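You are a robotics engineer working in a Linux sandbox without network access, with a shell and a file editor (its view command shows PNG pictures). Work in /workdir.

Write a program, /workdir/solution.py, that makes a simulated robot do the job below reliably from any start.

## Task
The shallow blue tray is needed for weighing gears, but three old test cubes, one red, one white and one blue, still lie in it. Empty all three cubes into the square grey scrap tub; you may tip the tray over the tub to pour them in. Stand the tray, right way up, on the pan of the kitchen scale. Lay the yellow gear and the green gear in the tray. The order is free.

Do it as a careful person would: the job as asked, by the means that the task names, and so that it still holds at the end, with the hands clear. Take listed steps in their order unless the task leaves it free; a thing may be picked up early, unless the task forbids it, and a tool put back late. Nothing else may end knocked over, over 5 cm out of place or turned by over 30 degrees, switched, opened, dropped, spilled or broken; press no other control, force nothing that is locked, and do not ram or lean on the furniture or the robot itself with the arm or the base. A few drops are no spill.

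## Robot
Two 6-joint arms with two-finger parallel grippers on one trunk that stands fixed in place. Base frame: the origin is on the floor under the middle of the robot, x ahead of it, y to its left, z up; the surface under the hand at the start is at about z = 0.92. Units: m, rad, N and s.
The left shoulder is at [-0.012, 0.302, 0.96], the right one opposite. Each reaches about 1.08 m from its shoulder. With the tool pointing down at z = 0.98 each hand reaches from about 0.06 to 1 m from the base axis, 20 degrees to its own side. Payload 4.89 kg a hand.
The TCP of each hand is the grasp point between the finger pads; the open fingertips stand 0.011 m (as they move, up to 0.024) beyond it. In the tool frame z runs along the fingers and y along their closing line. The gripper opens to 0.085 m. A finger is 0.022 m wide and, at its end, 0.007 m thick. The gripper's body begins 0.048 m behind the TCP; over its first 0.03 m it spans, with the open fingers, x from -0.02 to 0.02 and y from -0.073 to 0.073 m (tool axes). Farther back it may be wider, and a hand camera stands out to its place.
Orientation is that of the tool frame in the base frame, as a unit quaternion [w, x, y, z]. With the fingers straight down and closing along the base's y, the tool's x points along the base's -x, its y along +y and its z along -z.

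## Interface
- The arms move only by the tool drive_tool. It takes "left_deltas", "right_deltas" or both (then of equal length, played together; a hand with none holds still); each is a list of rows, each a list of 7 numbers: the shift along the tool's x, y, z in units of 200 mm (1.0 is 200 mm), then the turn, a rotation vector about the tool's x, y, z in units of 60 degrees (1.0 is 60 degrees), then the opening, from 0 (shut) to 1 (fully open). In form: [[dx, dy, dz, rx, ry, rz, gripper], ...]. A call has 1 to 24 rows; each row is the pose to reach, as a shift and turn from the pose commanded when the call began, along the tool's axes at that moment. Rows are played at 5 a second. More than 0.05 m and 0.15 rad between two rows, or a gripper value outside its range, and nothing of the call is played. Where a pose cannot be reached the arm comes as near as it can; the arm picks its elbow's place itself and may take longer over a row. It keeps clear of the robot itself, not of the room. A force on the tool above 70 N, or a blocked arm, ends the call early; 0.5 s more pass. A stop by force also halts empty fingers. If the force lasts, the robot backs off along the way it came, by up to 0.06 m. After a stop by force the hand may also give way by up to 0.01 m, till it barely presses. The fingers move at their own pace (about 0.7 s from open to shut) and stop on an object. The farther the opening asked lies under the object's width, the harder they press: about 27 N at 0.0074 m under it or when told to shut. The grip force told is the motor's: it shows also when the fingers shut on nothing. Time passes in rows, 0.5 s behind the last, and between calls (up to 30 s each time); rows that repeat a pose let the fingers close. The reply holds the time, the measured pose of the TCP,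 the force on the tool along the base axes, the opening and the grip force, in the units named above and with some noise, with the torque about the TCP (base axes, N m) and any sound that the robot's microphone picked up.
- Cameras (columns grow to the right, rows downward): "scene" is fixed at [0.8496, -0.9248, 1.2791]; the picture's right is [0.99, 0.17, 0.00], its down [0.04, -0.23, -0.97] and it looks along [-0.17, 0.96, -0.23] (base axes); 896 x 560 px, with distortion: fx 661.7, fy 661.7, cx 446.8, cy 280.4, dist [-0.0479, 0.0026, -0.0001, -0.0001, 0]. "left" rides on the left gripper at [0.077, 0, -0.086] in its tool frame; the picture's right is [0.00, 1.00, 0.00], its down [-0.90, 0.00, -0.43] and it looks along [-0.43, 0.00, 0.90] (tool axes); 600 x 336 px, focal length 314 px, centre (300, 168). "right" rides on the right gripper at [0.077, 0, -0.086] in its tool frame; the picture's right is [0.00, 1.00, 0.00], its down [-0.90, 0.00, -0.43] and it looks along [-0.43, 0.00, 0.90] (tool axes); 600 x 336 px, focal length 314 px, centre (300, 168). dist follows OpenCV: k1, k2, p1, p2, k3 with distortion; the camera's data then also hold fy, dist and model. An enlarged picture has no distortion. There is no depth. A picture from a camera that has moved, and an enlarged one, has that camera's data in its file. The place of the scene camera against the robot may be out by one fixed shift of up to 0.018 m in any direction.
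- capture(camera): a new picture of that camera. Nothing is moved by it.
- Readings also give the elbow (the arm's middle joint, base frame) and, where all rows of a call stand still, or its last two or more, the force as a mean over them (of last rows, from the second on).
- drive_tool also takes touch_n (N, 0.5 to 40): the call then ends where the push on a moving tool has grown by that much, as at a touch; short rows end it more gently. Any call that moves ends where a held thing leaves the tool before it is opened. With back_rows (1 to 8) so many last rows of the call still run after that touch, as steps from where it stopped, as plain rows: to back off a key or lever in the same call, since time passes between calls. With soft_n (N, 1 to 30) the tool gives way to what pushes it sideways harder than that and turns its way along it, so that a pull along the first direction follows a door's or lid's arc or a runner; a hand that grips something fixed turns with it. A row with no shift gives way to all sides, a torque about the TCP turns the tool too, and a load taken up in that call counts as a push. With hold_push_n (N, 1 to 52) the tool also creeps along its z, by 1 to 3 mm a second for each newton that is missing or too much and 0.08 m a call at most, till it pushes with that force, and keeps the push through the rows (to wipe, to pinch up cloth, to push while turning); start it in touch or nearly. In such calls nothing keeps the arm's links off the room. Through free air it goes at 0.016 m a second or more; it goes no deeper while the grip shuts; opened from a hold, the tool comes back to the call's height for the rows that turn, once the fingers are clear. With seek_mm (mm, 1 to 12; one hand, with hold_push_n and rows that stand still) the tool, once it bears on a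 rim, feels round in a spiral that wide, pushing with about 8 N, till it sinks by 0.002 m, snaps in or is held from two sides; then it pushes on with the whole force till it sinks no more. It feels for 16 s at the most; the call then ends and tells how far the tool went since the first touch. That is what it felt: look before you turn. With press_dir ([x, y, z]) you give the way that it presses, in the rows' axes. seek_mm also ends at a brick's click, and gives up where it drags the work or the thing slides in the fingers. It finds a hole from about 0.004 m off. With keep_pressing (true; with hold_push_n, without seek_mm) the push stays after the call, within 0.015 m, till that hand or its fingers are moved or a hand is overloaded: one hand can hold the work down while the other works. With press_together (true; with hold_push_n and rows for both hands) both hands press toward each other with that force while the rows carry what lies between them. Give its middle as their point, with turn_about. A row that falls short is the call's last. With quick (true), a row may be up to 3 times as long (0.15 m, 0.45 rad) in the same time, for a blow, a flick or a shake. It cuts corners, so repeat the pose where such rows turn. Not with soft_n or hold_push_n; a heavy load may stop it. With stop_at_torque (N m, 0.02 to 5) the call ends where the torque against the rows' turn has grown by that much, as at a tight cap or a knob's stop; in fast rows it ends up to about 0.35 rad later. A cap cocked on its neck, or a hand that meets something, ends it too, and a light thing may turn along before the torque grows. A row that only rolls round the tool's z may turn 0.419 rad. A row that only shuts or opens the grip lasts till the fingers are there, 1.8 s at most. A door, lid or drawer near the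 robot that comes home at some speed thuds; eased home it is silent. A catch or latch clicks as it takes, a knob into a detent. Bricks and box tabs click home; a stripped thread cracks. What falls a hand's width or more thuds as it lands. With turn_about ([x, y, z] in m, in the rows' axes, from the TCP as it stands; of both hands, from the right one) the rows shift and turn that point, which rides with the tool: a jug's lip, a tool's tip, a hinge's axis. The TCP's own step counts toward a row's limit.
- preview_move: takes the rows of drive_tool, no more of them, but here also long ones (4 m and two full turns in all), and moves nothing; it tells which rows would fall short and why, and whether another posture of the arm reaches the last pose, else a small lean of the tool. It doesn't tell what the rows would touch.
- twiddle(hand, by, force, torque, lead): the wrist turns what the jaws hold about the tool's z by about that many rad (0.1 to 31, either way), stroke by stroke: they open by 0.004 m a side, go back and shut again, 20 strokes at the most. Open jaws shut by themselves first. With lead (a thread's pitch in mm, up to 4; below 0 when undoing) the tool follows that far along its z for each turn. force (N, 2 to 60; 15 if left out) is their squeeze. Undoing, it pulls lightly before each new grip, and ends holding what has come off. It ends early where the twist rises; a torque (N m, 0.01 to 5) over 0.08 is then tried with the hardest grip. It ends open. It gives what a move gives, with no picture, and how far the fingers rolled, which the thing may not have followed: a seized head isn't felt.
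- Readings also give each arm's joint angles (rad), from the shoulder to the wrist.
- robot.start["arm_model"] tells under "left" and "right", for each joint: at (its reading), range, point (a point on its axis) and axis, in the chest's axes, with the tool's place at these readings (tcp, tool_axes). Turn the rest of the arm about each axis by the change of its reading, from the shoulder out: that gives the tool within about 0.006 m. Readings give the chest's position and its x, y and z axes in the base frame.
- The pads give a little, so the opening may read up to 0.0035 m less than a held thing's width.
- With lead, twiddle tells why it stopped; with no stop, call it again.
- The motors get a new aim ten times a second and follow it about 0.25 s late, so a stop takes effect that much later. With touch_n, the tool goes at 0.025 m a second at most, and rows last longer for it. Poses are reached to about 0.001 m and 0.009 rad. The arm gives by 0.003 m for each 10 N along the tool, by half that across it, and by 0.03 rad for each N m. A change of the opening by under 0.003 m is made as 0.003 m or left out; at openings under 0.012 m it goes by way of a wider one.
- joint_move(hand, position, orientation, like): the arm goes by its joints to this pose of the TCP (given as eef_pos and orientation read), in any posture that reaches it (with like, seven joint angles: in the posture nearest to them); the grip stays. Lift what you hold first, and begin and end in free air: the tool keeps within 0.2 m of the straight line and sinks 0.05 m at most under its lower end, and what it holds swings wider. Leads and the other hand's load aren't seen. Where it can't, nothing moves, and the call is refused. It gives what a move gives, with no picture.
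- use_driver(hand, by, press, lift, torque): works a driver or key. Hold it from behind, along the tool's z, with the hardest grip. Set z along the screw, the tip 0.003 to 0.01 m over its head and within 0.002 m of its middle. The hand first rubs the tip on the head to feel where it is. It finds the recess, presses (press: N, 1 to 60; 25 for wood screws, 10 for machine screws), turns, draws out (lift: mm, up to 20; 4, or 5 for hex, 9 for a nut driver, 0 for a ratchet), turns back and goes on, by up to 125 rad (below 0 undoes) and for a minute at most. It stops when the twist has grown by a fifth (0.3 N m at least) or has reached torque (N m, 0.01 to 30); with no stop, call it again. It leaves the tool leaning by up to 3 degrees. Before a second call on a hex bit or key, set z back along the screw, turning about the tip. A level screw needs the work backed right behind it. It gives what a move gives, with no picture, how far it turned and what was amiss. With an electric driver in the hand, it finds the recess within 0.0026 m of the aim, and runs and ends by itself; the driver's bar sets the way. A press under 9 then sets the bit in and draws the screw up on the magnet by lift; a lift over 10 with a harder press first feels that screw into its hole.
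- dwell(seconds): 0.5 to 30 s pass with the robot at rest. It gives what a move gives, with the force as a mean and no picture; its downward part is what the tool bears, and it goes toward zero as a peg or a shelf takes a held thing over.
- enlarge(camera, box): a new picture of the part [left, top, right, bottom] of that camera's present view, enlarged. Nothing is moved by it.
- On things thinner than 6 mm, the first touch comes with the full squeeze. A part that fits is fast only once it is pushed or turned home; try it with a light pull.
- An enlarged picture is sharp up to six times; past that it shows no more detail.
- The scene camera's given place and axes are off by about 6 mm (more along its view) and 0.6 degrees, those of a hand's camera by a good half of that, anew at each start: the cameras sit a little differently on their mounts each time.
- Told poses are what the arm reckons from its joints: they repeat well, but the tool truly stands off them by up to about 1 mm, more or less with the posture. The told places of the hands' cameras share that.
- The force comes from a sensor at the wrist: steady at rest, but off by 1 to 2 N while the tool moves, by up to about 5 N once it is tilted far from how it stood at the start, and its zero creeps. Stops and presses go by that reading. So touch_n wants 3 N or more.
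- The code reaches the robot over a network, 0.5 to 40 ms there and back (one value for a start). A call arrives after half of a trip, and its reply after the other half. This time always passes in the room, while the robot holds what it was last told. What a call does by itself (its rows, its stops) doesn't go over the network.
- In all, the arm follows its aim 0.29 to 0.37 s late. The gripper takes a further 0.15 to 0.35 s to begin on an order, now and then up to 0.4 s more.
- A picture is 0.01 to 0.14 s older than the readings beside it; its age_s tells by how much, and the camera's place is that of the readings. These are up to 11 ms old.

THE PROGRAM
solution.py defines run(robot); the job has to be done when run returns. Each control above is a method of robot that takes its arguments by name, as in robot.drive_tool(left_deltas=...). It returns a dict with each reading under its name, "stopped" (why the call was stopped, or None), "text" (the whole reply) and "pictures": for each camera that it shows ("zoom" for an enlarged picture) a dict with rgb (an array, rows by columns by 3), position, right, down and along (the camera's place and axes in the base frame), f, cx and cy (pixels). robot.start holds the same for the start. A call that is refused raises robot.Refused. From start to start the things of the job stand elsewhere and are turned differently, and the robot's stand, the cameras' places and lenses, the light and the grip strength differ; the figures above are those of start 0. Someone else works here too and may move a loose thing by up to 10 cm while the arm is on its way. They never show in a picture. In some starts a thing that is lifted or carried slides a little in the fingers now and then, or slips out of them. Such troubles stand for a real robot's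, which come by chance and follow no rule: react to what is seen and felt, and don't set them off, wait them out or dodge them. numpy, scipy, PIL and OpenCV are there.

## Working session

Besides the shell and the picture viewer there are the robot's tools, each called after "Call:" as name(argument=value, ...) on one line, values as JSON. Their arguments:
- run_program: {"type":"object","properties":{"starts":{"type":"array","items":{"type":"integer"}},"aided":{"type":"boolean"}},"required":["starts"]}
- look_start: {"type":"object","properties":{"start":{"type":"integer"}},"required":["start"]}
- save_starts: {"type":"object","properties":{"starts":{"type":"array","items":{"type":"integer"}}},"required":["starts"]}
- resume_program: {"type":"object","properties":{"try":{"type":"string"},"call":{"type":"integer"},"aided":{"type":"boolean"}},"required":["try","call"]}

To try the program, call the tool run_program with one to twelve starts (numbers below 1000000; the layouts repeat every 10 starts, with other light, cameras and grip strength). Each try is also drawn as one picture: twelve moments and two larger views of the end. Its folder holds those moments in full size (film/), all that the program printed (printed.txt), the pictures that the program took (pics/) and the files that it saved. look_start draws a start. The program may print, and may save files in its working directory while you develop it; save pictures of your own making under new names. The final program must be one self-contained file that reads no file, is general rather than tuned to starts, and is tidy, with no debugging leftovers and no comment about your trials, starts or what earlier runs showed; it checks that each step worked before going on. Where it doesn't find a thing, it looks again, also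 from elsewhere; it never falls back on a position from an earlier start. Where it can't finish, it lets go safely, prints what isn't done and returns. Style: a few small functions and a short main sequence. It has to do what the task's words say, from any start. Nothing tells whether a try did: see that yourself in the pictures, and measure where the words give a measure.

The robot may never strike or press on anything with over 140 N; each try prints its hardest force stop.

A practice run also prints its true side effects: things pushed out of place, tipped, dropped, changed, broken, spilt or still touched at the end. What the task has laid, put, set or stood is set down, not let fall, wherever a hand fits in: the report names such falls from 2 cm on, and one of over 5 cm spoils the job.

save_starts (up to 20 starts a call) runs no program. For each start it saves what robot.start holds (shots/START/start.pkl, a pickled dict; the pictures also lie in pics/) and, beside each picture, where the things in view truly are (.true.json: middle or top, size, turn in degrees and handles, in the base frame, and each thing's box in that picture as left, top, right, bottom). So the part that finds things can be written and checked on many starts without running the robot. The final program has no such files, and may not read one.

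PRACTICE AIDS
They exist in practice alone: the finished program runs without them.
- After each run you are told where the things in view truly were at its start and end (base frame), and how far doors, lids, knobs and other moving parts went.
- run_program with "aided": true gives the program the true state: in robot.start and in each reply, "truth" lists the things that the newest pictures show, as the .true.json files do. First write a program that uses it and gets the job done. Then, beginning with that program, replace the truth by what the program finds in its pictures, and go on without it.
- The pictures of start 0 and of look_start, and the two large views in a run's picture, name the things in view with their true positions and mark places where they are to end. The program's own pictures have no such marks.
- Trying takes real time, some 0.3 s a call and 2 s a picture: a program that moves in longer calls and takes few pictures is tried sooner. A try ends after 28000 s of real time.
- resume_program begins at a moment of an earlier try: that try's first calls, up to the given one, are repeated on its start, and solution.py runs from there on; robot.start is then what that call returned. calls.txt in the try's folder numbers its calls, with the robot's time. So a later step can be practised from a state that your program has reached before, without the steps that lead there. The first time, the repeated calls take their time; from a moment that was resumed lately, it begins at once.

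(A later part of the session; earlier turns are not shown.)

View /workdir/v/scene_a.png

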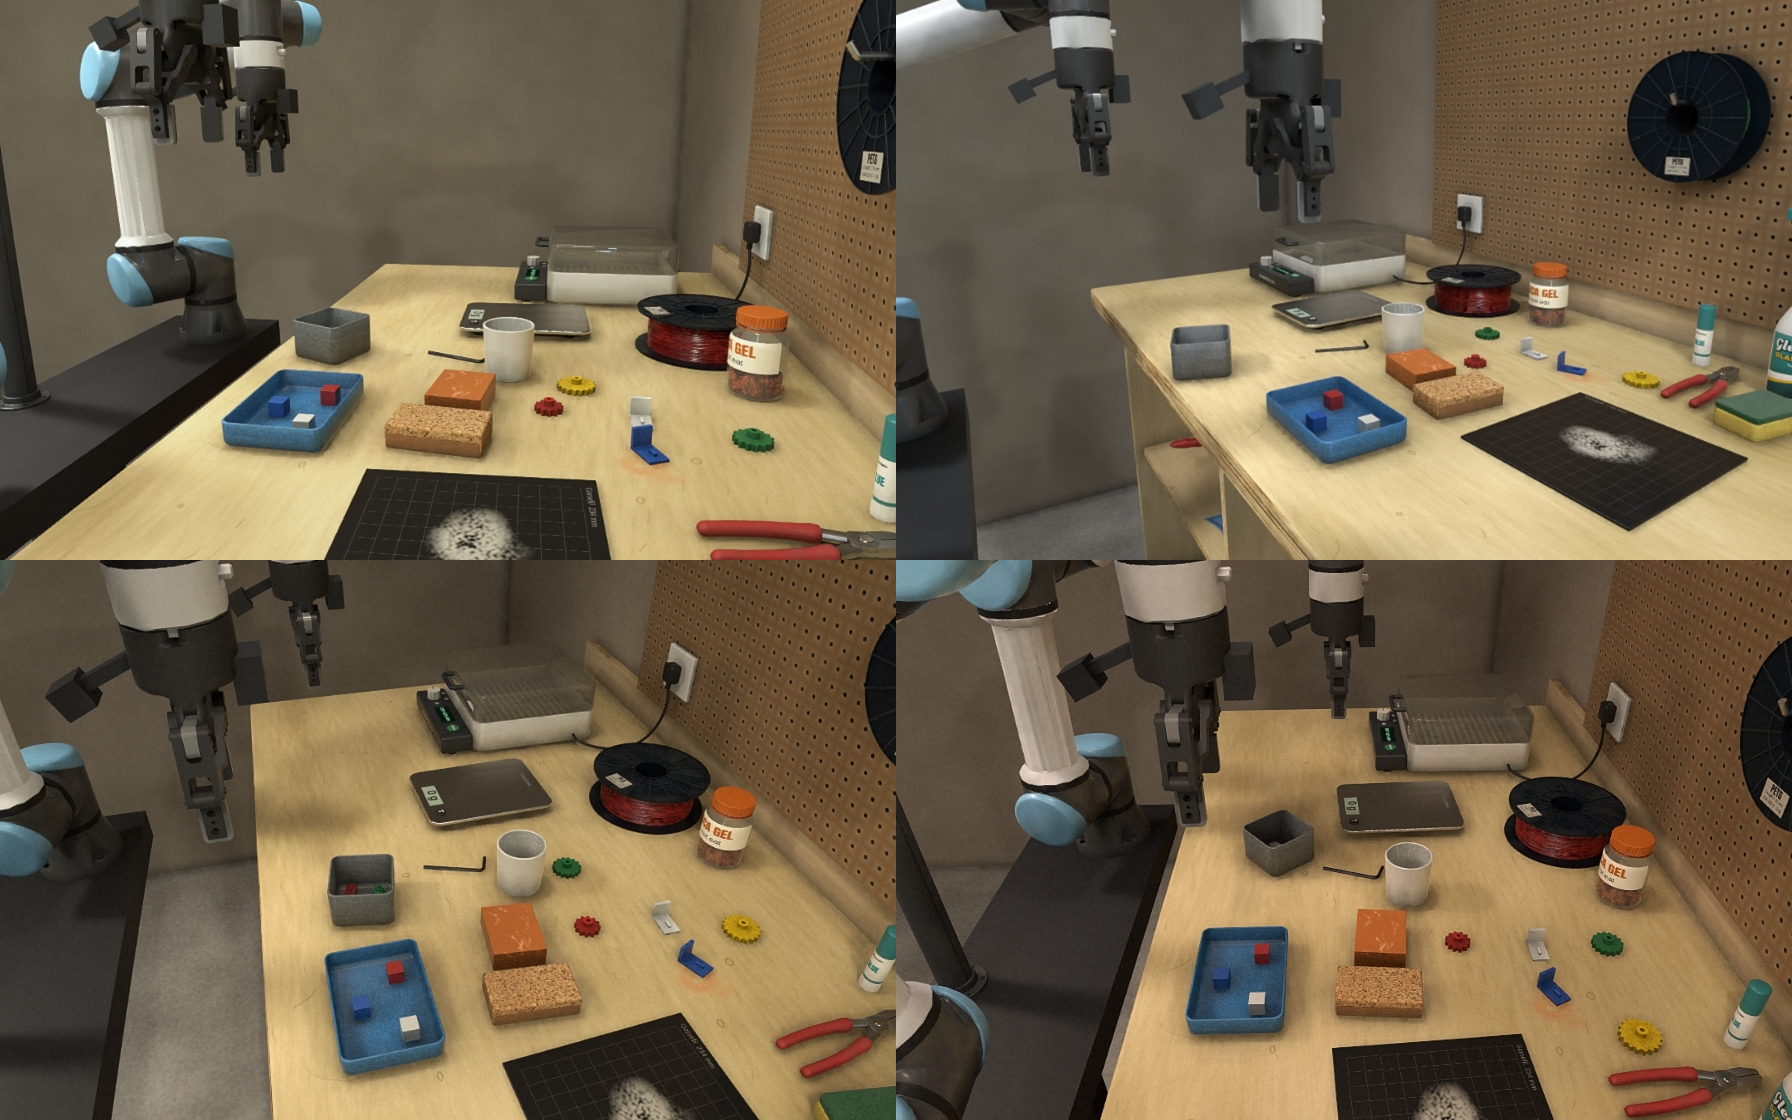

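View /workdir/v/scene_b.png

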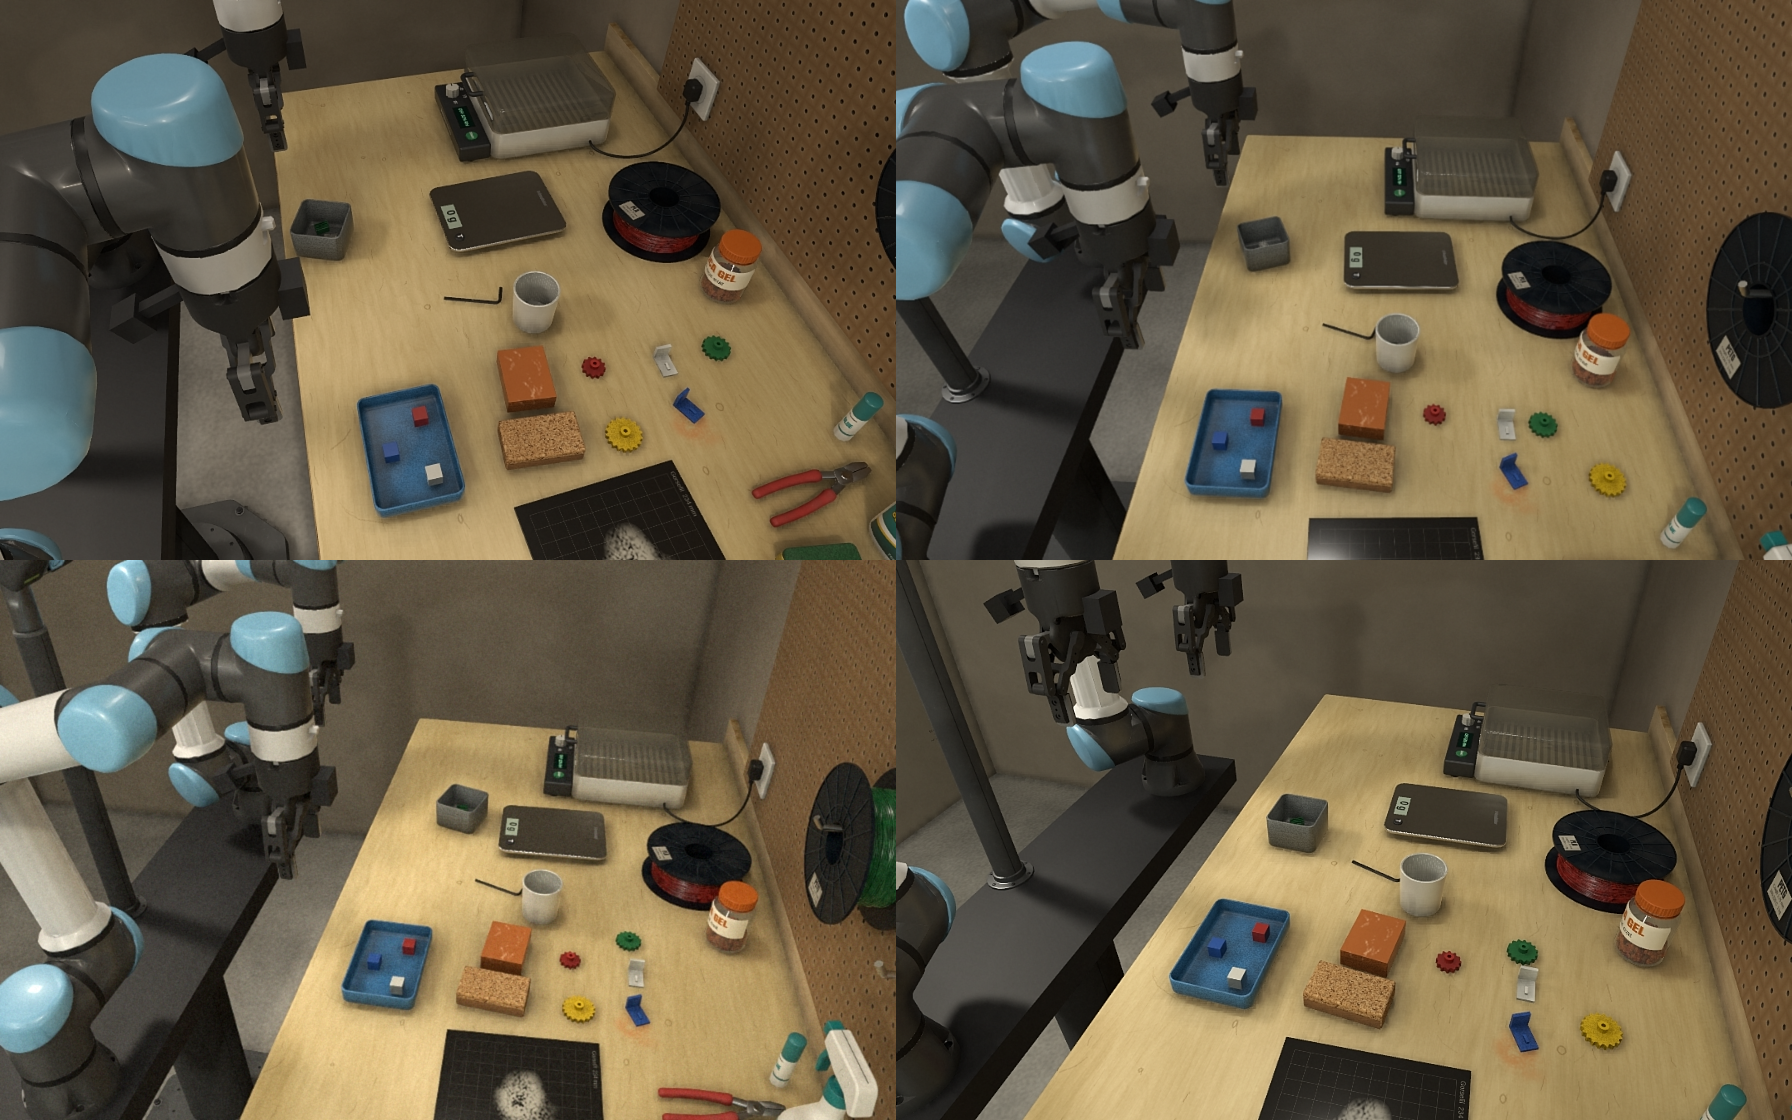

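View /workdir/v/scene_c.png

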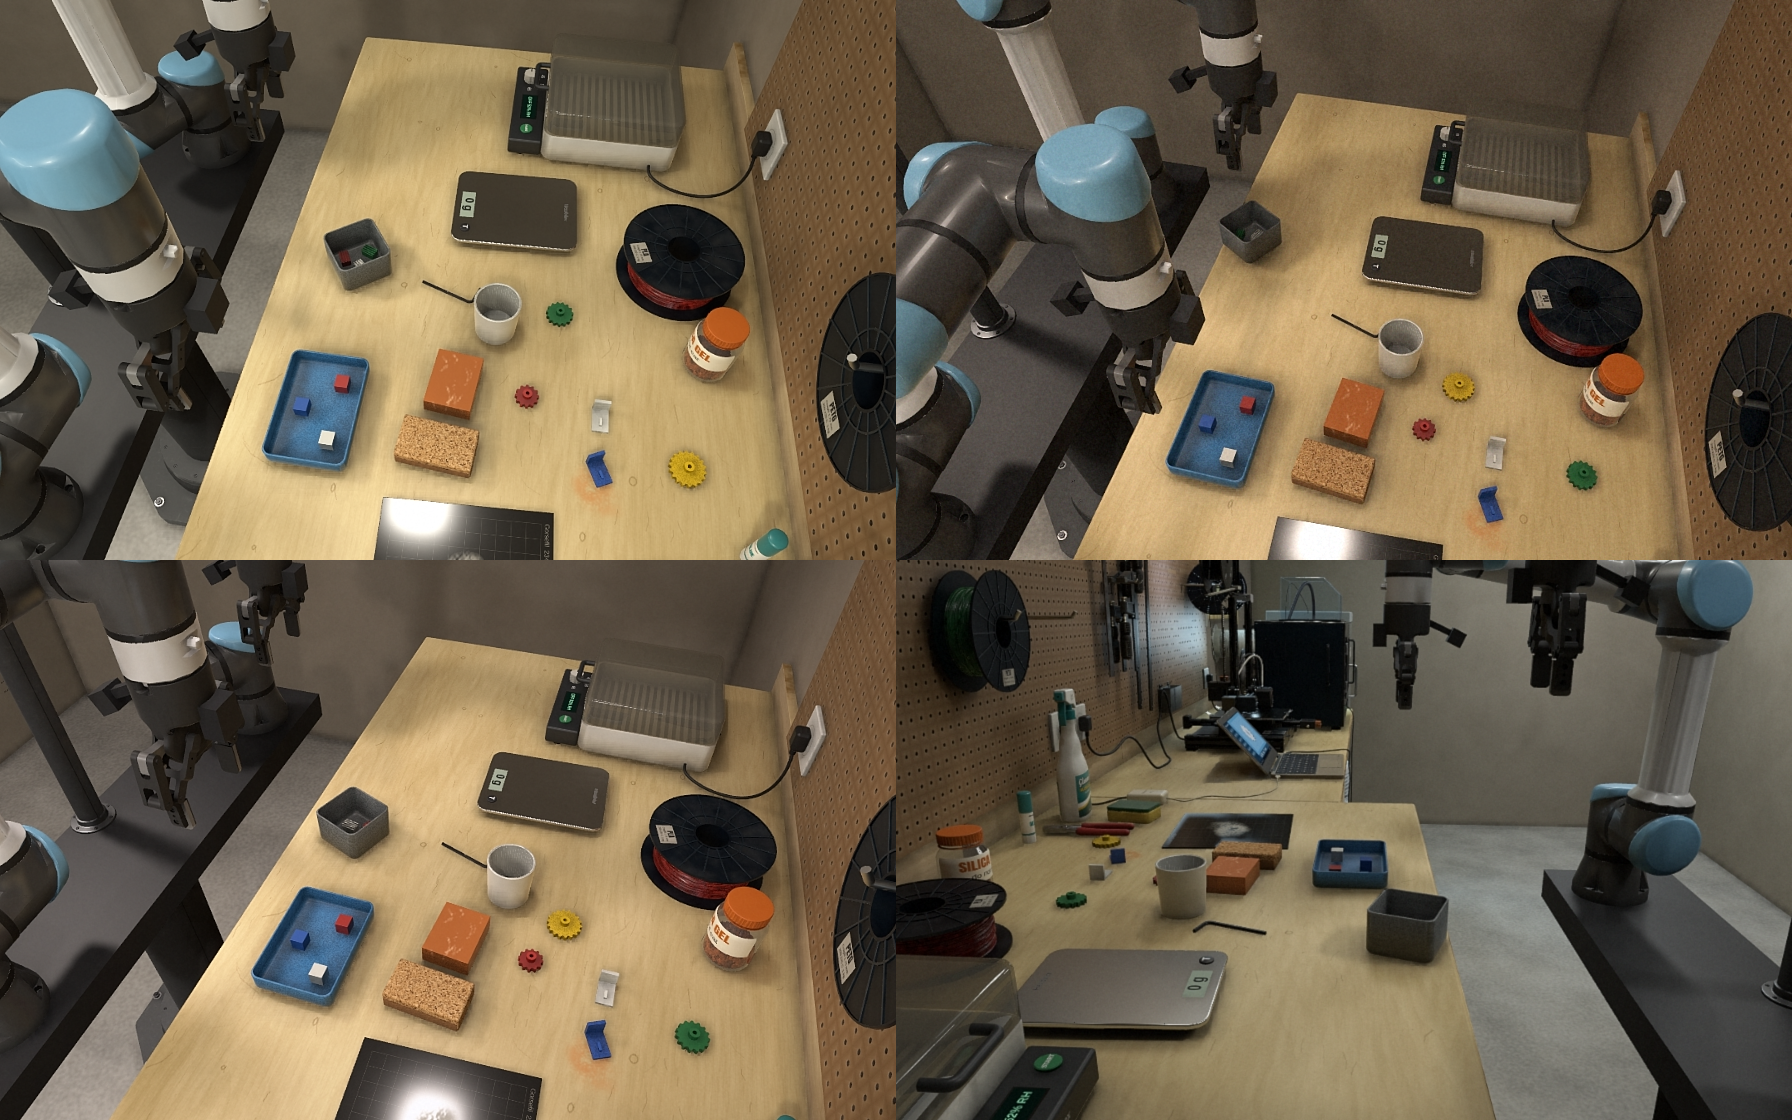

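```bash
cd /workdir; python3 -c "
import pickle,cv2,numpy as np
ims=[]
for s in (1,3,5,6,9,11,13,16):
    p=pickle.load(open(f'shots/{s}/start.pkl','rb'))['pictures']
    ims.append(p['right']['rgb']); 
for s in (1,3,5,6):
    p=pickle.load(open(f'shots/{s}/start.pkl','rb'))['pictures']
    ims.append(p['left']['rgb']); 
cv2.imwrite('v/h.png',np.vstack([np.hstack(ims[i:i+3]) for i in range(0,12,3)])[:,:,::-1])
ims=[cv2.resize(pickle.load(open(f'shots/{s}/start.pkl','rb'))['pictures']['scene']['rgb'],(600,375),interpolation=cv2.INTER_AREA) for s in (12,13,15,16,18,19)]
cv2.imwrite('v/s.png',np.vstack([np.hstack(ims[i:i+3]) for i in range(0,6,3)])[:,:,::-1])
"
```

```text
(no output)
```

View /workdir/v/h.png

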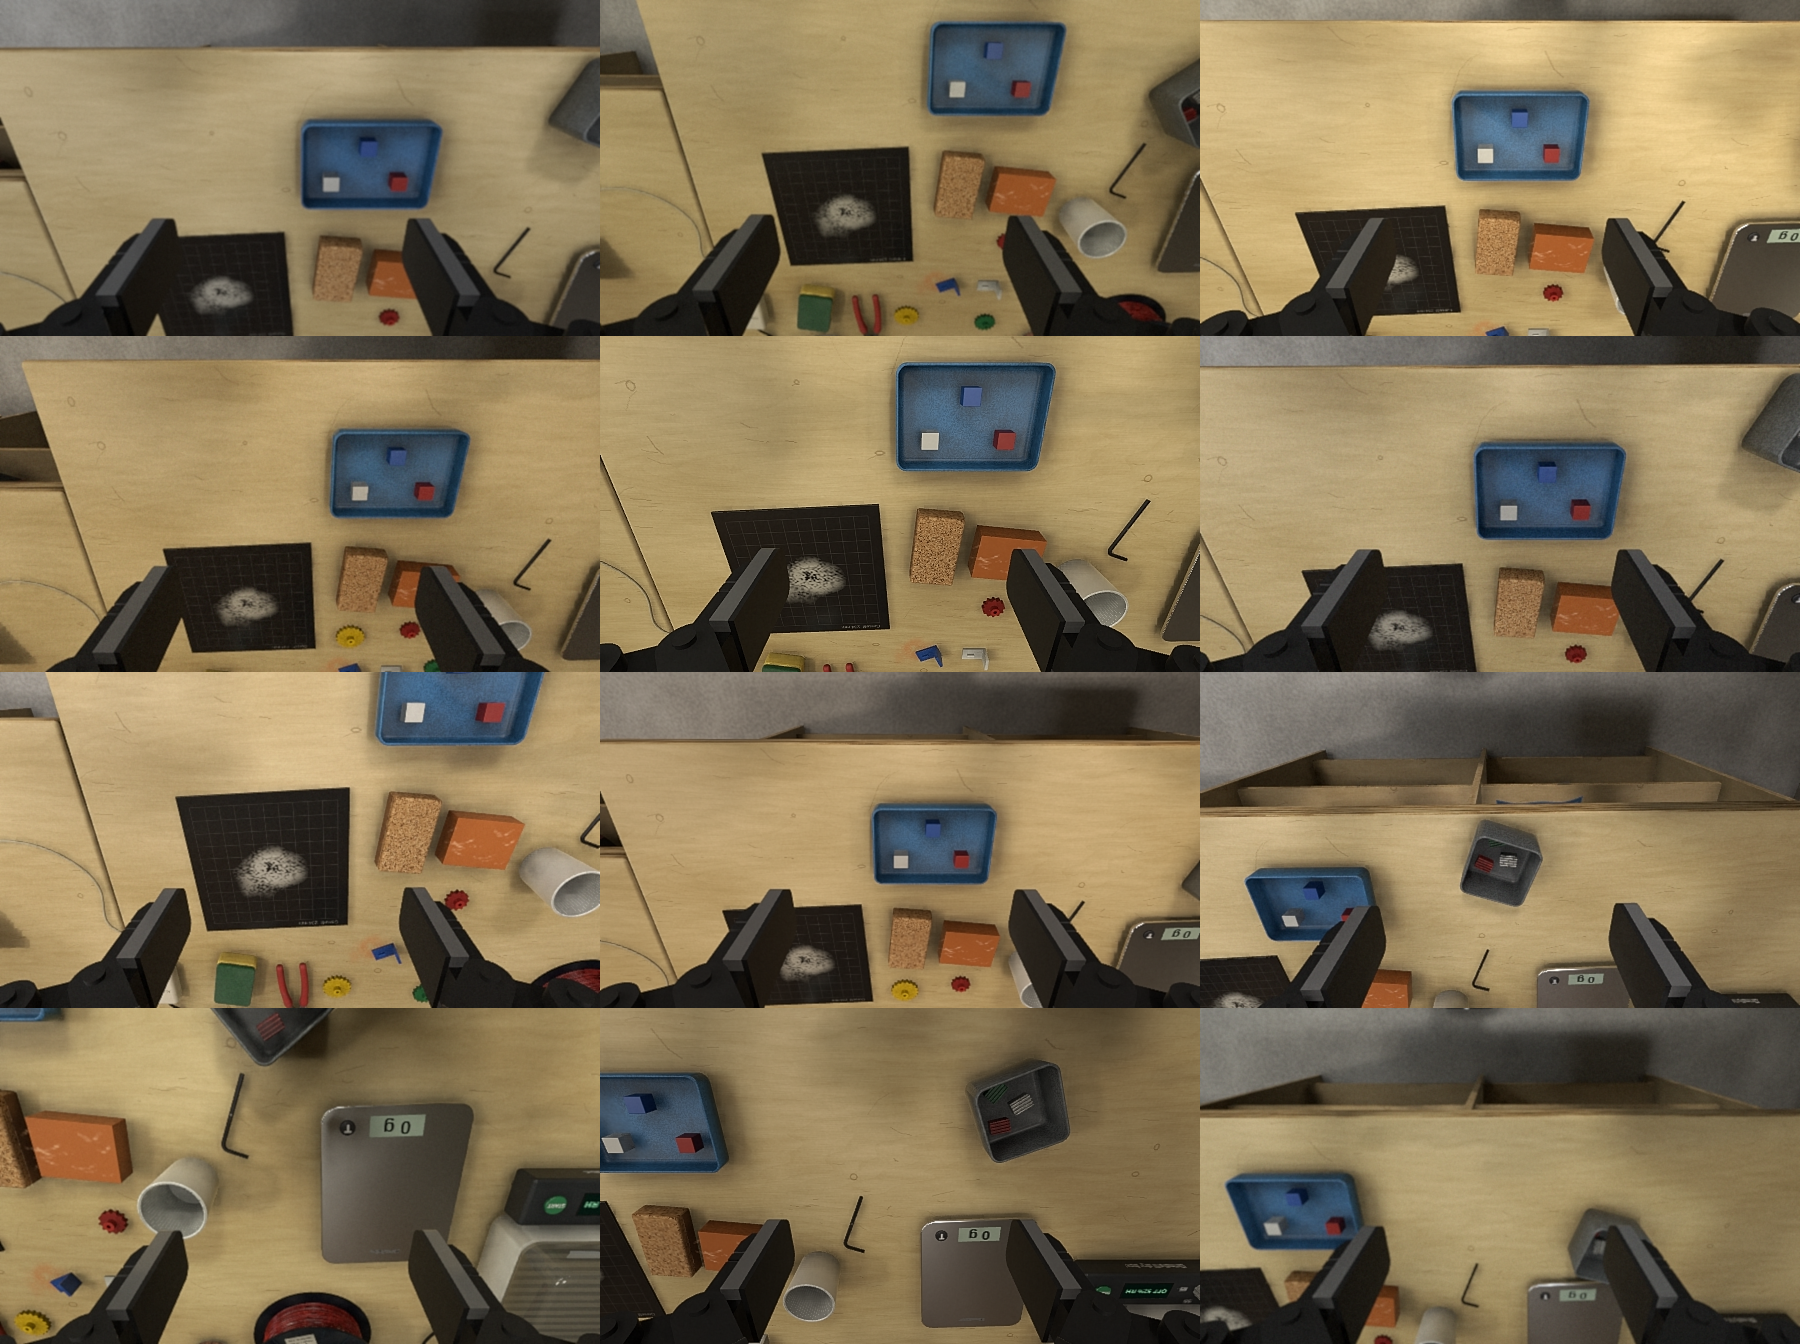

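View /workdir/v/s.png

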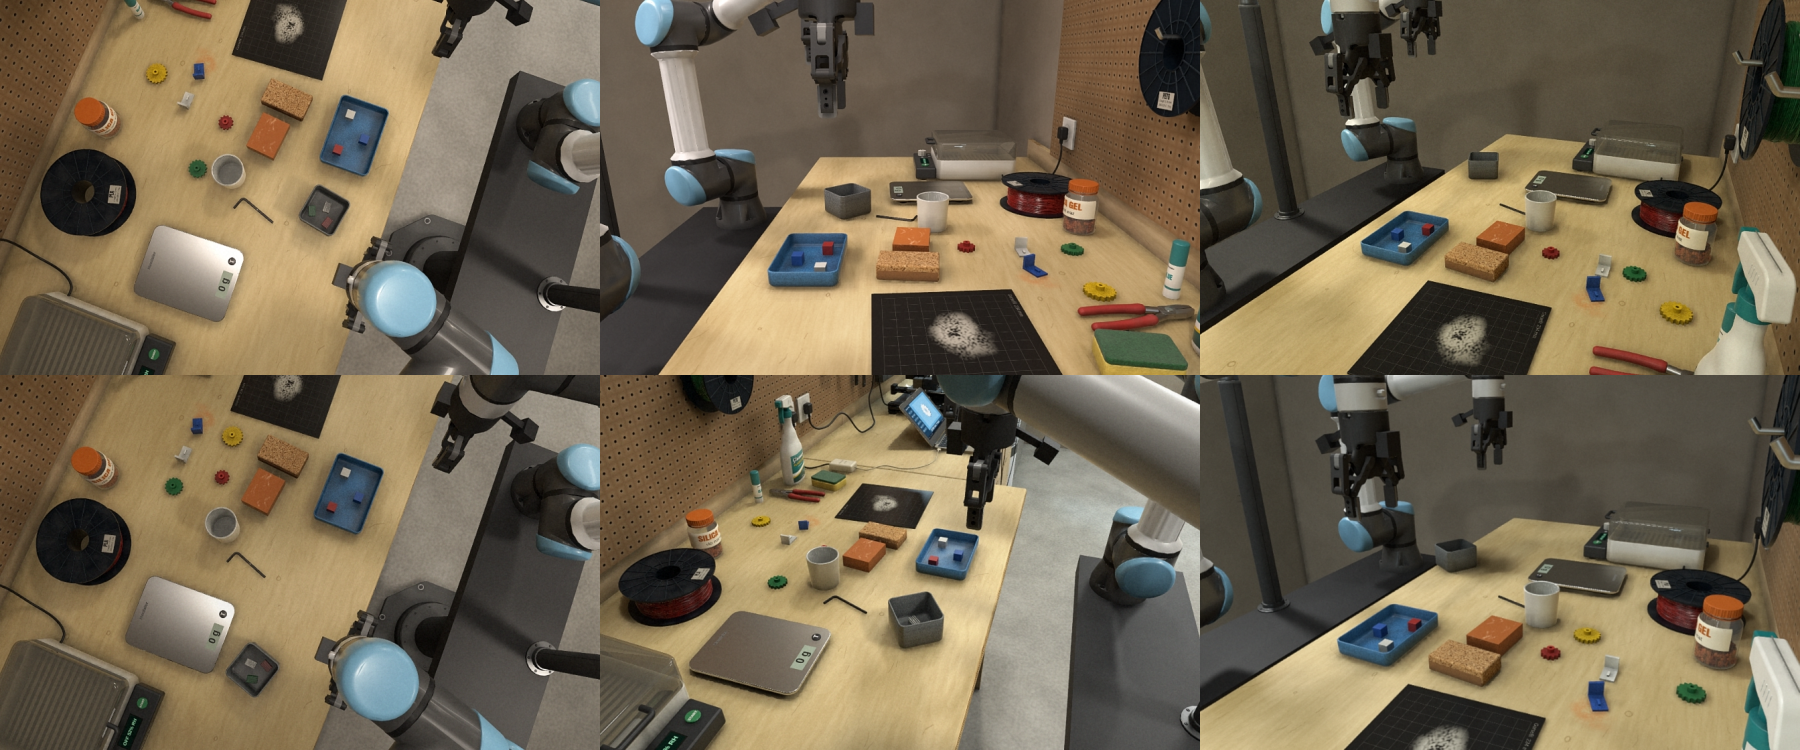

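```bash
cd /workdir; cat > solution.py <<'E'
import numpy as np, time, pickle
from scipy.spatial.transform import Rotation as Rot

def orient(yaw, tilt):
    return Rot.from_euler('ZY', [yaw, np.pi - tilt])

class Arm:
    def __init__(s, robot, side):
        s.robot, s.side, s.last, s.open = robot, side, robot.start, 1.0
        s.yaw, s.tilt = 0., 0.
    @property
    def pos(s): return np.array(s.last[s.side+'_eef_pos'])
    @property
    def rot(s): return Rot.from_quat(np.roll(s.last[s.side+'_orientation'], -1))
    def move(s, pos, yaw=None, tilt=None, op=None, **kw):
        yaw = s.yaw if yaw is None else yaw; tilt = s.tilt if tilt is None else tilt
        s.open = s.open if op is None else op
        p0 = s.pos; pos = np.array(pos, float)
        n = int(max(np.linalg.norm(pos-p0)/0.04, np.hypot(yaw-s.yaw, tilt-s.tilt)/0.13)) + 1
        path = [(p0+(pos-p0)*u, orient(s.yaw+(yaw-s.yaw)*u, s.tilt+(tilt-s.tilt)*u)) for u in np.arange(1,n+1)/n]
        for i in range(0, n, 24):
            inv = s.rot.inv(); p = s.pos
            rows = [[*(inv.apply(q-p)/0.2), *((inv*r).as_rotvec()/(np.pi/3)), s.open] for q, r in path[i:i+24]]
            t=time.time()
            s.last = s.robot.drive_tool(**{s.side+'_deltas': [[float(v) for v in r] for r in rows]}, **kw)
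            print('move', s.side, pos, 'real', round(time.time()-t,2), 't', s.last['t'], s.last['stopped'], s.pos, s.last[s.side+'_joint angles'], list(s.last['pictures']))
        s.yaw, s.tilt = yaw, tilt

def run(robot):
    R = Arm(robot, 'right'); L = Arm(robot, 'left')
    print(R.rot.as_matrix(), orient(0,0).as_matrix())
    L.move([0.4,0.4,1.2])
    print(L.last['text']); print(L.last.keys())
    R.move([0.6,-0.42,1.12])
    r = robot.capture(camera='scene'); print(r['text'], r.keys())
    robot.enlarge(camera='scene', box=[120,40,460,440])
    R.move([0.6,-0.42,1.12], yaw=np.pi/2+0.4, op=0.6)
    robot.enlarge(camera='scene', box=[120,40,460,440])
    R.move([0.8,-0.15,1.2], yaw=0, op=1)
    robot.capture(camera='right')
    r=robot.preview_move(right_deltas=[[-1.3,0,1.0,0,0,0,1]]); print(r['text'], r.keys())
    R.move([0.87,-0.083,1.02], yaw=0, op=1)
    robot.capture(camera='right')
    r=robot.enlarge(camera='right', box=[200,60,400,240]); print({k:(v if k!='rgb' else v.shape) for k,v in r['pictures']['zoom'].items()})
    R.move([0.8,-0.15,1.15], yaw=2.9, tilt=-0.3)
    R.move([1.03,-0.22,1.0], yaw=2.9, tilt=-0.65)
    robot.capture(camera='right')
    robot.capture(camera='scene')
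E
```

```text
(no output)
```

Call:
run_program(starts=[0], aided=true)

```text
start 0: the program crashed; ended at 15 s after 14 calls; force stops 0; side effects: none; picture: runs/002_start0/film.png
truly, at the start (base frame, m): test cube middle [0.565, -0.185, 0.934], turned -90.0 degrees; scrap tub middle [0.503, 0.004, 0.95], turned 157.0 degrees; test cube middle [0.515, -0.23, 0.934], turned -90.0 degrees; test cube middle [0.565, -0.275, 0.934], turned -90.0 degrees; parts tray middle [0.54, -0.23, 0.935], turned -90.0 degrees; kitchen scale pan top [0.808, 0.2, 0.938], turned -88.0 degrees; gear middle [0.875, -0.083, 0.928], turned -19.0 degrees; parts tray top [0.54, -0.23, 0.924], turned -90.0 degrees; gear middle [1.068, -0.216, 0.928], turned 69.0 degrees; support scrap middle [0.492, 0.011, 0.93], turned 169.0 degrees; support scrap middle [0.504, -0.023, 0.93], turned -171.0 degrees; support scrap middle [0.527, 0.015, 0.93], turned 149.0 degrees; sanding block middle [0.72, -0.26, 0.935], turned -5.0 degrees; kitchen scale tare button middle [0.706, 0.142, 0.939], slid to -0.0 (shut 0.0, open 0.002); hex key middle [0.7, 0.025, 0.922], turned -20.0 degrees; printed block middle [0.73, -0.16, 0.935], turned -96.0 degrees
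truly, at the end (base frame, m): test cube middle [0.565, -0.185, 0.934], turned -90.0 degrees; scrap tub middle [0.503, 0.004, 0.95], turned 157.0 degrees; test cube middle [0.515, -0.23, 0.934], turned -90.0 degrees; test cube middle [0.565, -0.275, 0.934], turned -90.0 degrees; parts tray middle [0.54, -0.23, 0.935], turned -90.0 degrees; kitchen scale pan top [0.808, 0.2, 0.938], turned -88.0 degrees; gear middle [0.875, -0.083, 0.928], turned -19.0 degrees; parts tray top [0.54, -0.23, 0.924], turned -90.0 degrees; gear middle [1.068, -0.216, 0.928], turned 69.0 degrees; desiccant cup middle [0.78, -0.045, 0.958], turned -90.0 degrees; gear middle [0.84, -0.16, 0.928], turned -90.0 degrees; printed bracket middle [0.95, -0.18, 0.933], turned -90.0 degrees; printed block middle [0.73, -0.16, 0.935], turned -96.0 degrees; printed bracket middle [0.95, -0.26, 0.933], turned -65.0 degrees; hex key middle [0.7, 0.025, 0.922], turned -20.0 degrees; sanding block middle [0.72, -0.26, 0.935], turned -5.0 degrees
truly, parts that move: kitchen scale tare button slides from 0 (shut) to 2 (open) mm: -0 at the start, -0 to -0 on the way, -0 at the end
'left_orientation', 'left_wrist_force', 'left_ft_torque', 'left_finger_gap', 'left_finger_force', 'left_joint angles', 'left_elbow', 'right_eef_pos', 'right_orientation', 'right_wrist_force', 'right_ft_torque', 'right_finger_gap', 'right_finger_force', 'right_joint angles', 'right_elbow', "left joints allow a turn about the tool's z of", 'chest position', 'chest axes', 'truth', 'pictures'])
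move right [ 0.6  -0.42  1.12] real 1.49 t 4.4 None [ 0.6    -0.4202  1.1193] [-0.251, 0.073, 0.0, 1.553, 1.627, 1.571, -0.251] []
taken dict_keys(['stopped', 'text', 'taken', 'truth', 'pictures'])
move right [ 0.6  -0.42  1.12] real 2.87 t 8.2 None [ 0.5997 -0.4201  1.1205] [-0.25, 0.075, 0.0, 1.55, 1.623, 1.573, -2.224] []
move right [ 0.8  -0.15  1.2 ] real 2.78 t 12.2 None [ 0.7907 -0.1623  1.1968] [0.166, 0.913, 0.0, 0.068, 0.986, 1.571, 0.079] []
right hand would fall short: row 1 (row 1: joint 3 at its end (1 is at the shoulder); short by 0.317 m and 0.0 rad; no clear posture reaches the last pose from here) dict_keys(['stopped', 'text', 'right hand would fall short', 'truth', 'pictures'])
move right [ 0.87  -0.083  1.02 ] real 1.29 t 14.0 None [ 0.8554 -0.097   1.0486] [0.229, 1.145, 0.0, 0.019, 1.168, 1.571, 0.232] []
{'position': array([ 0.7785, -0.0972,  1.1346]), 'right': array([ 2.e-03,  1.e+00, -2.e-04]), 'down': array([ 0.9021, -0.0017,  0.4316]), 'along': array([ 0.4316, -0.001 , -0.9021]), 'f': 585.8, 'cx': 300.0, 'cy': 201.6, 'age_s': 0.028, 'rgb': (336, 600, 3)}
move right [ 0.8  -0.15  1.15] real 1.07 t 15.4 None [ 0.8495 -0.1011  1.054 ] [0.223, 1.094, 0.0, 0.105, 1.19, 1.564, 0.035] []
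Traceback (most recent call last):
  File "solution.py", line 46, in run
    R.move([1.03,-0.22,1.0], yaw=2.9, tilt=-0.65)
    ~~~~~~^^^^^^^^^^^^^^^^^^^^^^^^^^^^^^^^^^^^^^^
  File "solution.py", line 25, in move
    s.last = s.robot.drive_tool(**{s.side+'_deltas': [[float(v) for v in r] for r in rows]}, **kw)
             ~~~~~~~~~~~~~~~~~~^^^^^^^^^^^^^^^^^^^^^^^^^^^^^^^^^^^^^^^^^^^^^^^^^^^^^^^^^^^^^^^^^^^
Refused: row 1 steps farther than a row can; nothing moved
```

```bash
cd /workdir/runs/002_start0; cut -c1-400 printed.txt | head -40; cat calls.txt | cut -c1-200; ls pics film; python3 -c "
import cv2,glob,numpy as np
fs=sorted(glob.glob('pics/*.png')); print([(f,cv2.imread(f).shape) for f in fs])"
```

```text
[[-0.999998  0.        0.002   ]
 [ 0.        1.        0.      ]
 [-0.002     0.       -0.999998]] [[-1.0000000e+00  0.0000000e+00  1.2246468e-16]
 [ 0.0000000e+00  1.0000000e+00  0.0000000e+00]
 [-1.2246468e-16  0.0000000e+00 -1.0000000e+00]]
move left [0.4 0.4 1.2] real 2.18 t 2.4 None [0.3997 0.4002 1.2006] [-0.349, -0.408, 0.0, 1.74, 1.332, 1.566, -0.349] []
t: 2.4
left_eef_pos: [0.3997, 0.4002, 1.2006]
left_orientation: [0.001, 0.0, 1.0, -0.003]
left_wrist_force: [-0.4, -0.9, -0.4]
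left_ft_torque: [0.12, -0.08, 0.0]
left_finger_gap: 0.0853
left_finger_force: 0.0
left_joint angles: [-0.349, -0.408, 0.0, 1.74, 1.332, 1.566, -0.349]
left_elbow: [-0.096, 0.3562, 1.35]
right_eef_pos: [0.4723, -0.3024, 1.2636]
right_orientation: [0.001, 0.0, 1.0, 0.0]
right_wrist_force: [0.0, 0.4, 0.1]
right_ft_torque: [-0.06, 0.0, 0.01]
right_finger_gap: 0.0853
right_finger_force: 0.0
right_joint angles: [-0.04, -0.152, 0.0, 1.398, 1.246, 1.571, -0.04]
right_elbow: [-0.004, -0.41, 1.3801]
left joints allow a turn about the tool's z of: [2.618, -3.316]
chest position: [-0.0001, -0.0, 0.9599]
chest axes: [[1.0, 0.0, 0.0], [0.0, 1.0, 0.0], [0.0, 0.0, 1.0]]
dict_keys(['stopped', 'text', 't', 'left_eef_pos', 'left_orientation', 'left_wrist_force', 'left_ft_torque', 'left_finger_gap', 'left_finger_force', 'left_joint angles', 'left_elbow', 'right_eef_pos', 'right_orientation', 'right_wrist_force', 'right_ft_torque', 'right_finger_gap', 'right_finger_force', 'right_joint angles', 'right_elbow', "left joints allow a turn about the tool's z of", 'chest po
move right [ 0.6  -0.42  1.12] real 1.49 t 4.4 None [ 0.6    -0.4202  1.1193] [-0.251, 0.073, 0.0, 1.553, 1.627, 1.571, -0.251] []
taken dict_keys(['stopped', 'text', 'taken', 'truth', 'pictures'])
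move right [ 0.6  -0.42  1.12] real 2.87 t 8.2 None [ 0.5997 -0.4201  1.1205] [-0.25, 0.075, 0.0, 1.55, 1.623, 1.573, -2.224] []
move right [ 0.8  -0.15  1.2 ] real 2.78 t 12.2 None [ 0.7907 -0.1623  1.1968] [0.166, 0.913, 0.0, 0.068, 0.986, 1.571, 0.079] []
right hand would fall short: row 1 (row 1: joint 3 at its end (1 is at the shoulder); short by 0.317 m and 0.0 rad; no clear posture reaches the last pose from here) dict_keys(['stopped', 'text', 'right hand would fall short', 'truth', 'pictures'])
move right [ 0.87  -0.083  1.02 ] real 1.29 t 14.0 None [ 0.8554 -0.097   1.0486] [0.229, 1.145, 0.0, 0.019, 1.168, 1.571, 0.232] []
{'position': array([ 0.7785, -0.0972,  1.1346]), 'right': array([ 2.e-03,  1.e+00, -2.e-04]), 'down': array([ 0.9021, -0.0017,  0.4316]), 'along': array([ 0.4316, -0.001 , -0.9021]), 'f': 585.8, 'cx': 300.0, 'cy': 201.6, 'age_s': 0.028, 'rgb': (336, 600, 3)}
move right [ 0.8  -0.15  1.15] real 1.07 t 15.4 None [ 0.8495 -0.1011  1.054 ] [0.223, 1.094, 0.0, 0.105, 1.19, 1.564, 0.035] []
Traceback (most recent call last):
1 2.4 s drive_tool
2 4.4 s drive_tool
3 4.4 s capture
4 4.4 s enlarge
5 8.2 s drive_tool
6 8.2 s enlarge
7 12.2 s drive_tool
8 12.2 s capture
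9 12.2 s preview_move
10 14.0 s drive_tool
11 14.0 s capture
12 14.1 s enlarge
13 15.4 s drive_tool
film:
00_0s.png
01_0s.png
02_4s.png
03_4s.png
04_4s.png
05_4s.png
06_12s.png
07_12s.png
08_12s.png
09_12s.png
10_15s.png
11_15s.png

pics:
000_left.json
000_left.png
000_right.json
000_right.png
000_scene.json
000_scene.png
003_scene.json
003_scene.png
004_zoom.json
004_zoom.png
006_zoom.json
006_zoom.png
009_right.json
009_right.png
012_right.json
012_right.png
013_zoom.json
013_zoom.png
[('pics/000_left.png', (336, 600, 3)), ('pics/000_right.png', (336, 600, 3)), ('pics/000_scene.png', (560, 896, 3)), ('pics/003_scene.png', (560, 896, 3)), ('pics/004_zoom.png', (563, 896, 3)), ('pics/006_zoom.png', (563, 896, 3)), ('pics/009_right.png', (336, 600, 3)), ('pics/012_right.png', (336, 600, 3)), ('pics/013_zoom.png', (336, 600, 3))]
```

```bash
cd /workdir/runs/002_start0; python3 -c "
import cv2,numpy as np
r=lambda f:cv2.imread('pics/'+f+'.png')
top=np.hstack([r('004_zoom'),r('006_zoom')]); bot=np.hstack([r('009_right'),r('012_right'),r('013_zoom')])[:,:1792]
cv2.imwrite('/workdir/v/a.png',np.vstack([top,bot]))"; cat pics/004_zoom.json pics/006_zoom.json
```

```text
{"position": [0.8496, -0.9248, 1.2791], "right": [0.9854, 0.1702, 0.0], "down": [0.0394, -0.228, -0.9729], "along": [-0.1656, 0.9587, -0.2314], "f": 916.1, "cx": 646.3, "cy": 338.8, "age_s": 0.098}{"position": [0.8496, -0.9248, 1.2791], "right": [0.9854, 0.1702, 0.0], "down": [0.0394, -0.228, -0.9729], "along": [-0.1656, 0.9587, -0.2314], "f": 916.1, "cx": 646.3, "cy": 338.8, "age_s": 0.113}
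```

View /workdir/v/a.png

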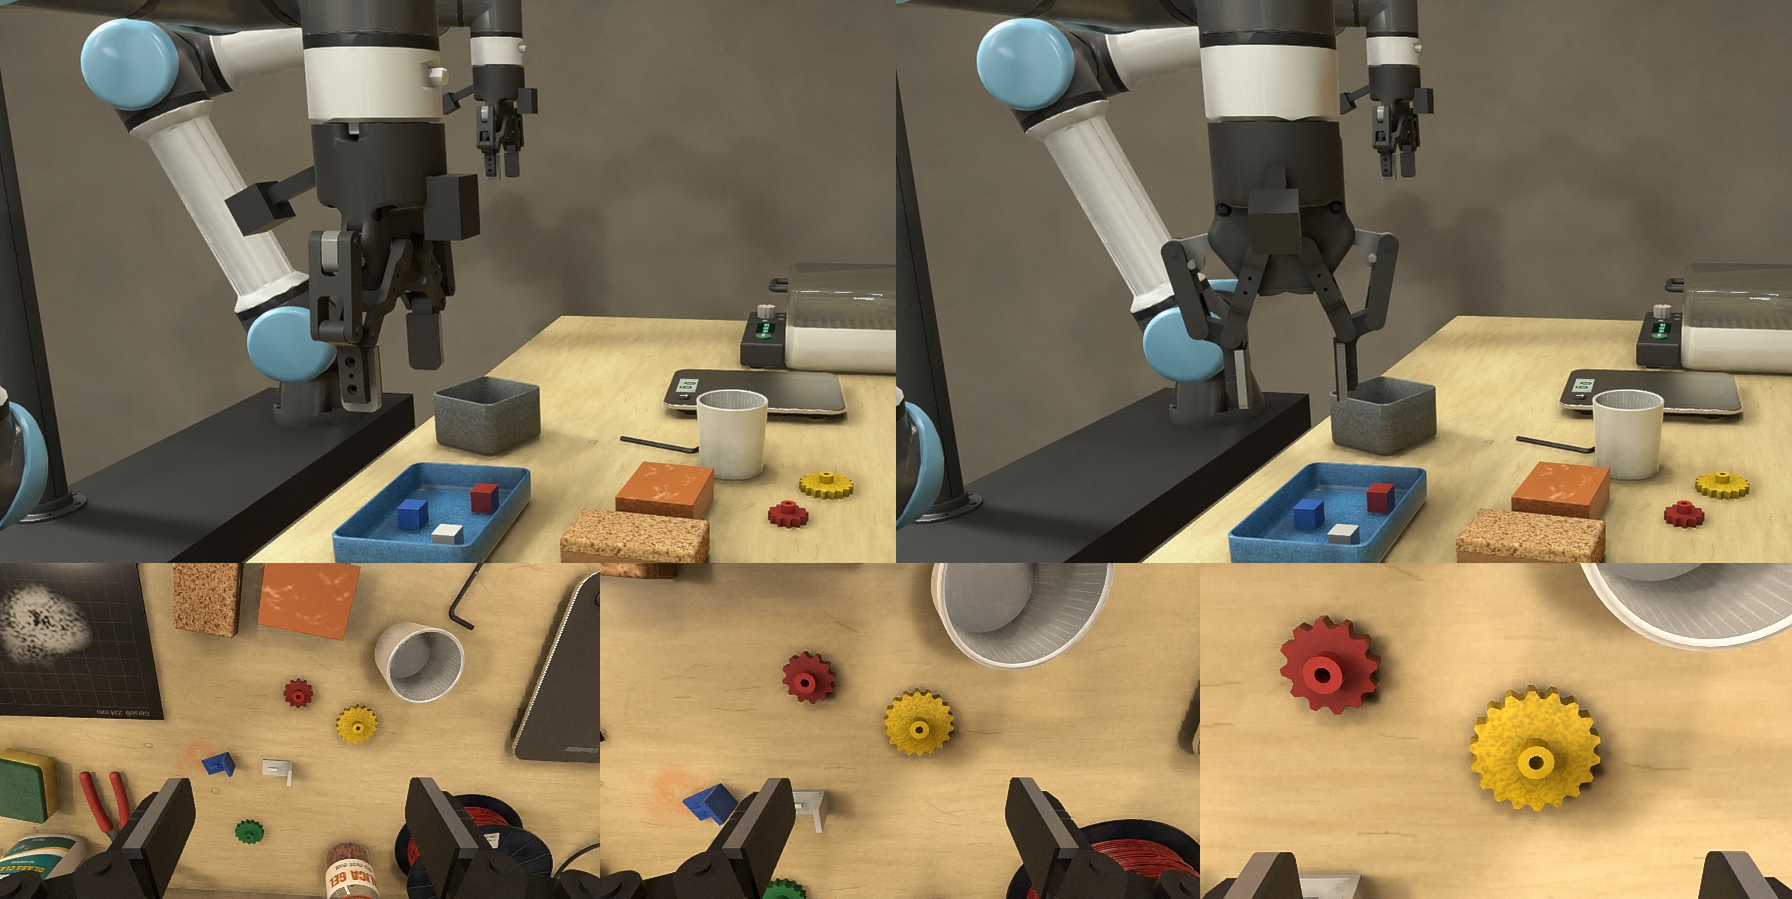

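```bash
cd /workdir; cat > solution.py <<'E'
import numpy as np, time, pickle
from scipy.spatial.transform import Rotation as Rot
TABLE=0.92
def wrap(a, period=2*np.pi):
    return (a + period/2) % period - period/2
def axes(pose):
    pose = np.asarray(pose, float)
    return Rot.from_euler('ZY', np.stack([pose[..., 3], np.pi - pose[..., 4]], -1))

class Arm:
    def __init__(s, robot, side):
        s.robot, s.side, s.last, s.open = robot, side, robot.start, 1.0
        s.sign = 1 if side=='left' else -1
        s.base = np.array(robot.start['chest position'])+robot.start['arm_model'][side]['point'][0]
    def read(s,k): return np.array(s.last[s.side+'_'+k])
    @property
    def rot(s): return Rot.from_quat(np.roll(s.read('orientation'), -1))
    @property
    def pose(s):
        _, y, z = s.rot.as_matrix().T
        q = s.read('joint angles'); rough = s.sign*(q[6]-q[0])
        yaw = rough + wrap(np.arctan2(-y[0], y[1]) - rough)
        return np.r_[s.read('eef_pos'), yaw, np.arctan2(z[0]*np.cos(yaw)+z[1]*np.sin(yaw), -z[2])]
    def posture(s, poses):
        poses=np.atleast_2d(poses); m = axes(poses).as_matrix(); x, z = m[:,:,0], m[:,:,2]
        w = poses[:,:3] - 0.242*z - s.base
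        head = np.arctan2(w[:,1], w[:,0]) + s.sign*np.arcsin(np.minimum(1,0.127/np.hypot(w[:,0], w[:,1])))
        n = np.c_[-np.sin(head), np.cos(head), 0*head]
        a = np.cross(z, n); a /= np.linalg.norm(a,axis=1,keepdims=True)
        span = np.linalg.norm(w - 0.1*a + s.sign*0.127*n, axis=1)
        roll = np.arctan2((np.cross(-x, a)*z).sum(1), -(x*a).sum(1))
        return head, np.arccos(np.clip((span**2-.425**2-.392**2)/(2*.425*.392),-1,1)), roll
    def move(s, goal, op=None, **kw):
        s.open = s.open if op is None else op
        goal=np.array(goal,float); p0=s.pose; d=goal-p0
        n = int(max(np.linalg.norm(d[:3])/0.04, np.hypot(*d[3:])/0.13)) + 1
        path = np.linspace(p0, goal, n+1)[1:]
        for i in range(0, n, 24):
            inv = s.rot.inv(); part=path[i:i+24]
            rows = np.c_[inv.apply(part[:,:3]-s.read('eef_pos'))/0.2, (inv*axes(part)).as_rotvec()/(np.pi/3), np.full(len(part), s.open)]
            s.last = s.robot.drive_tool(**{s.side+'_deltas': rows.tolist()}, **kw)
        print(s.side, goal.round(3), 't', s.last['t'], s.last['stopped'], (s.pose-goal).round(4), s.read('joint angles')[[0,3,6]], np.ravel(s.posture(goal)).round(3))

def run(robot):
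    R = Arm(robot, 'right'); L = Arm(robot, 'left')
    out=[]
    def shot(a):
        r=robot.capture(camera=a.side); out.append(dict(side=a.side,pic=r['pictures'][a.side],truth=r['truth'],pose=a.pose,rot=a.rot.as_matrix(),gap=a.read('finger_gap')))
    L.move([0.35,0.5,1.25,0,0])
    for p in ([0.50,-0.22,1.24,0,-0.15],[0.70,-0.42,1.22,1.2,0],[0.74,-0.20,1.20,0,0.1]):
        R.move(p); shot(R)
    R.move([0.35,-0.5,1.25,0,0])
    for p in ([0.50,0.18,1.24,0,-0.15],[0.70,0.25,1.22,0,-0.1],[0.70,0.15,1.22,-1.0,0.1]):
        L.move(p); shot(L)
    pickle.dump(out,open('views.pkl','wb'))
E
```

```text
(no output)
```

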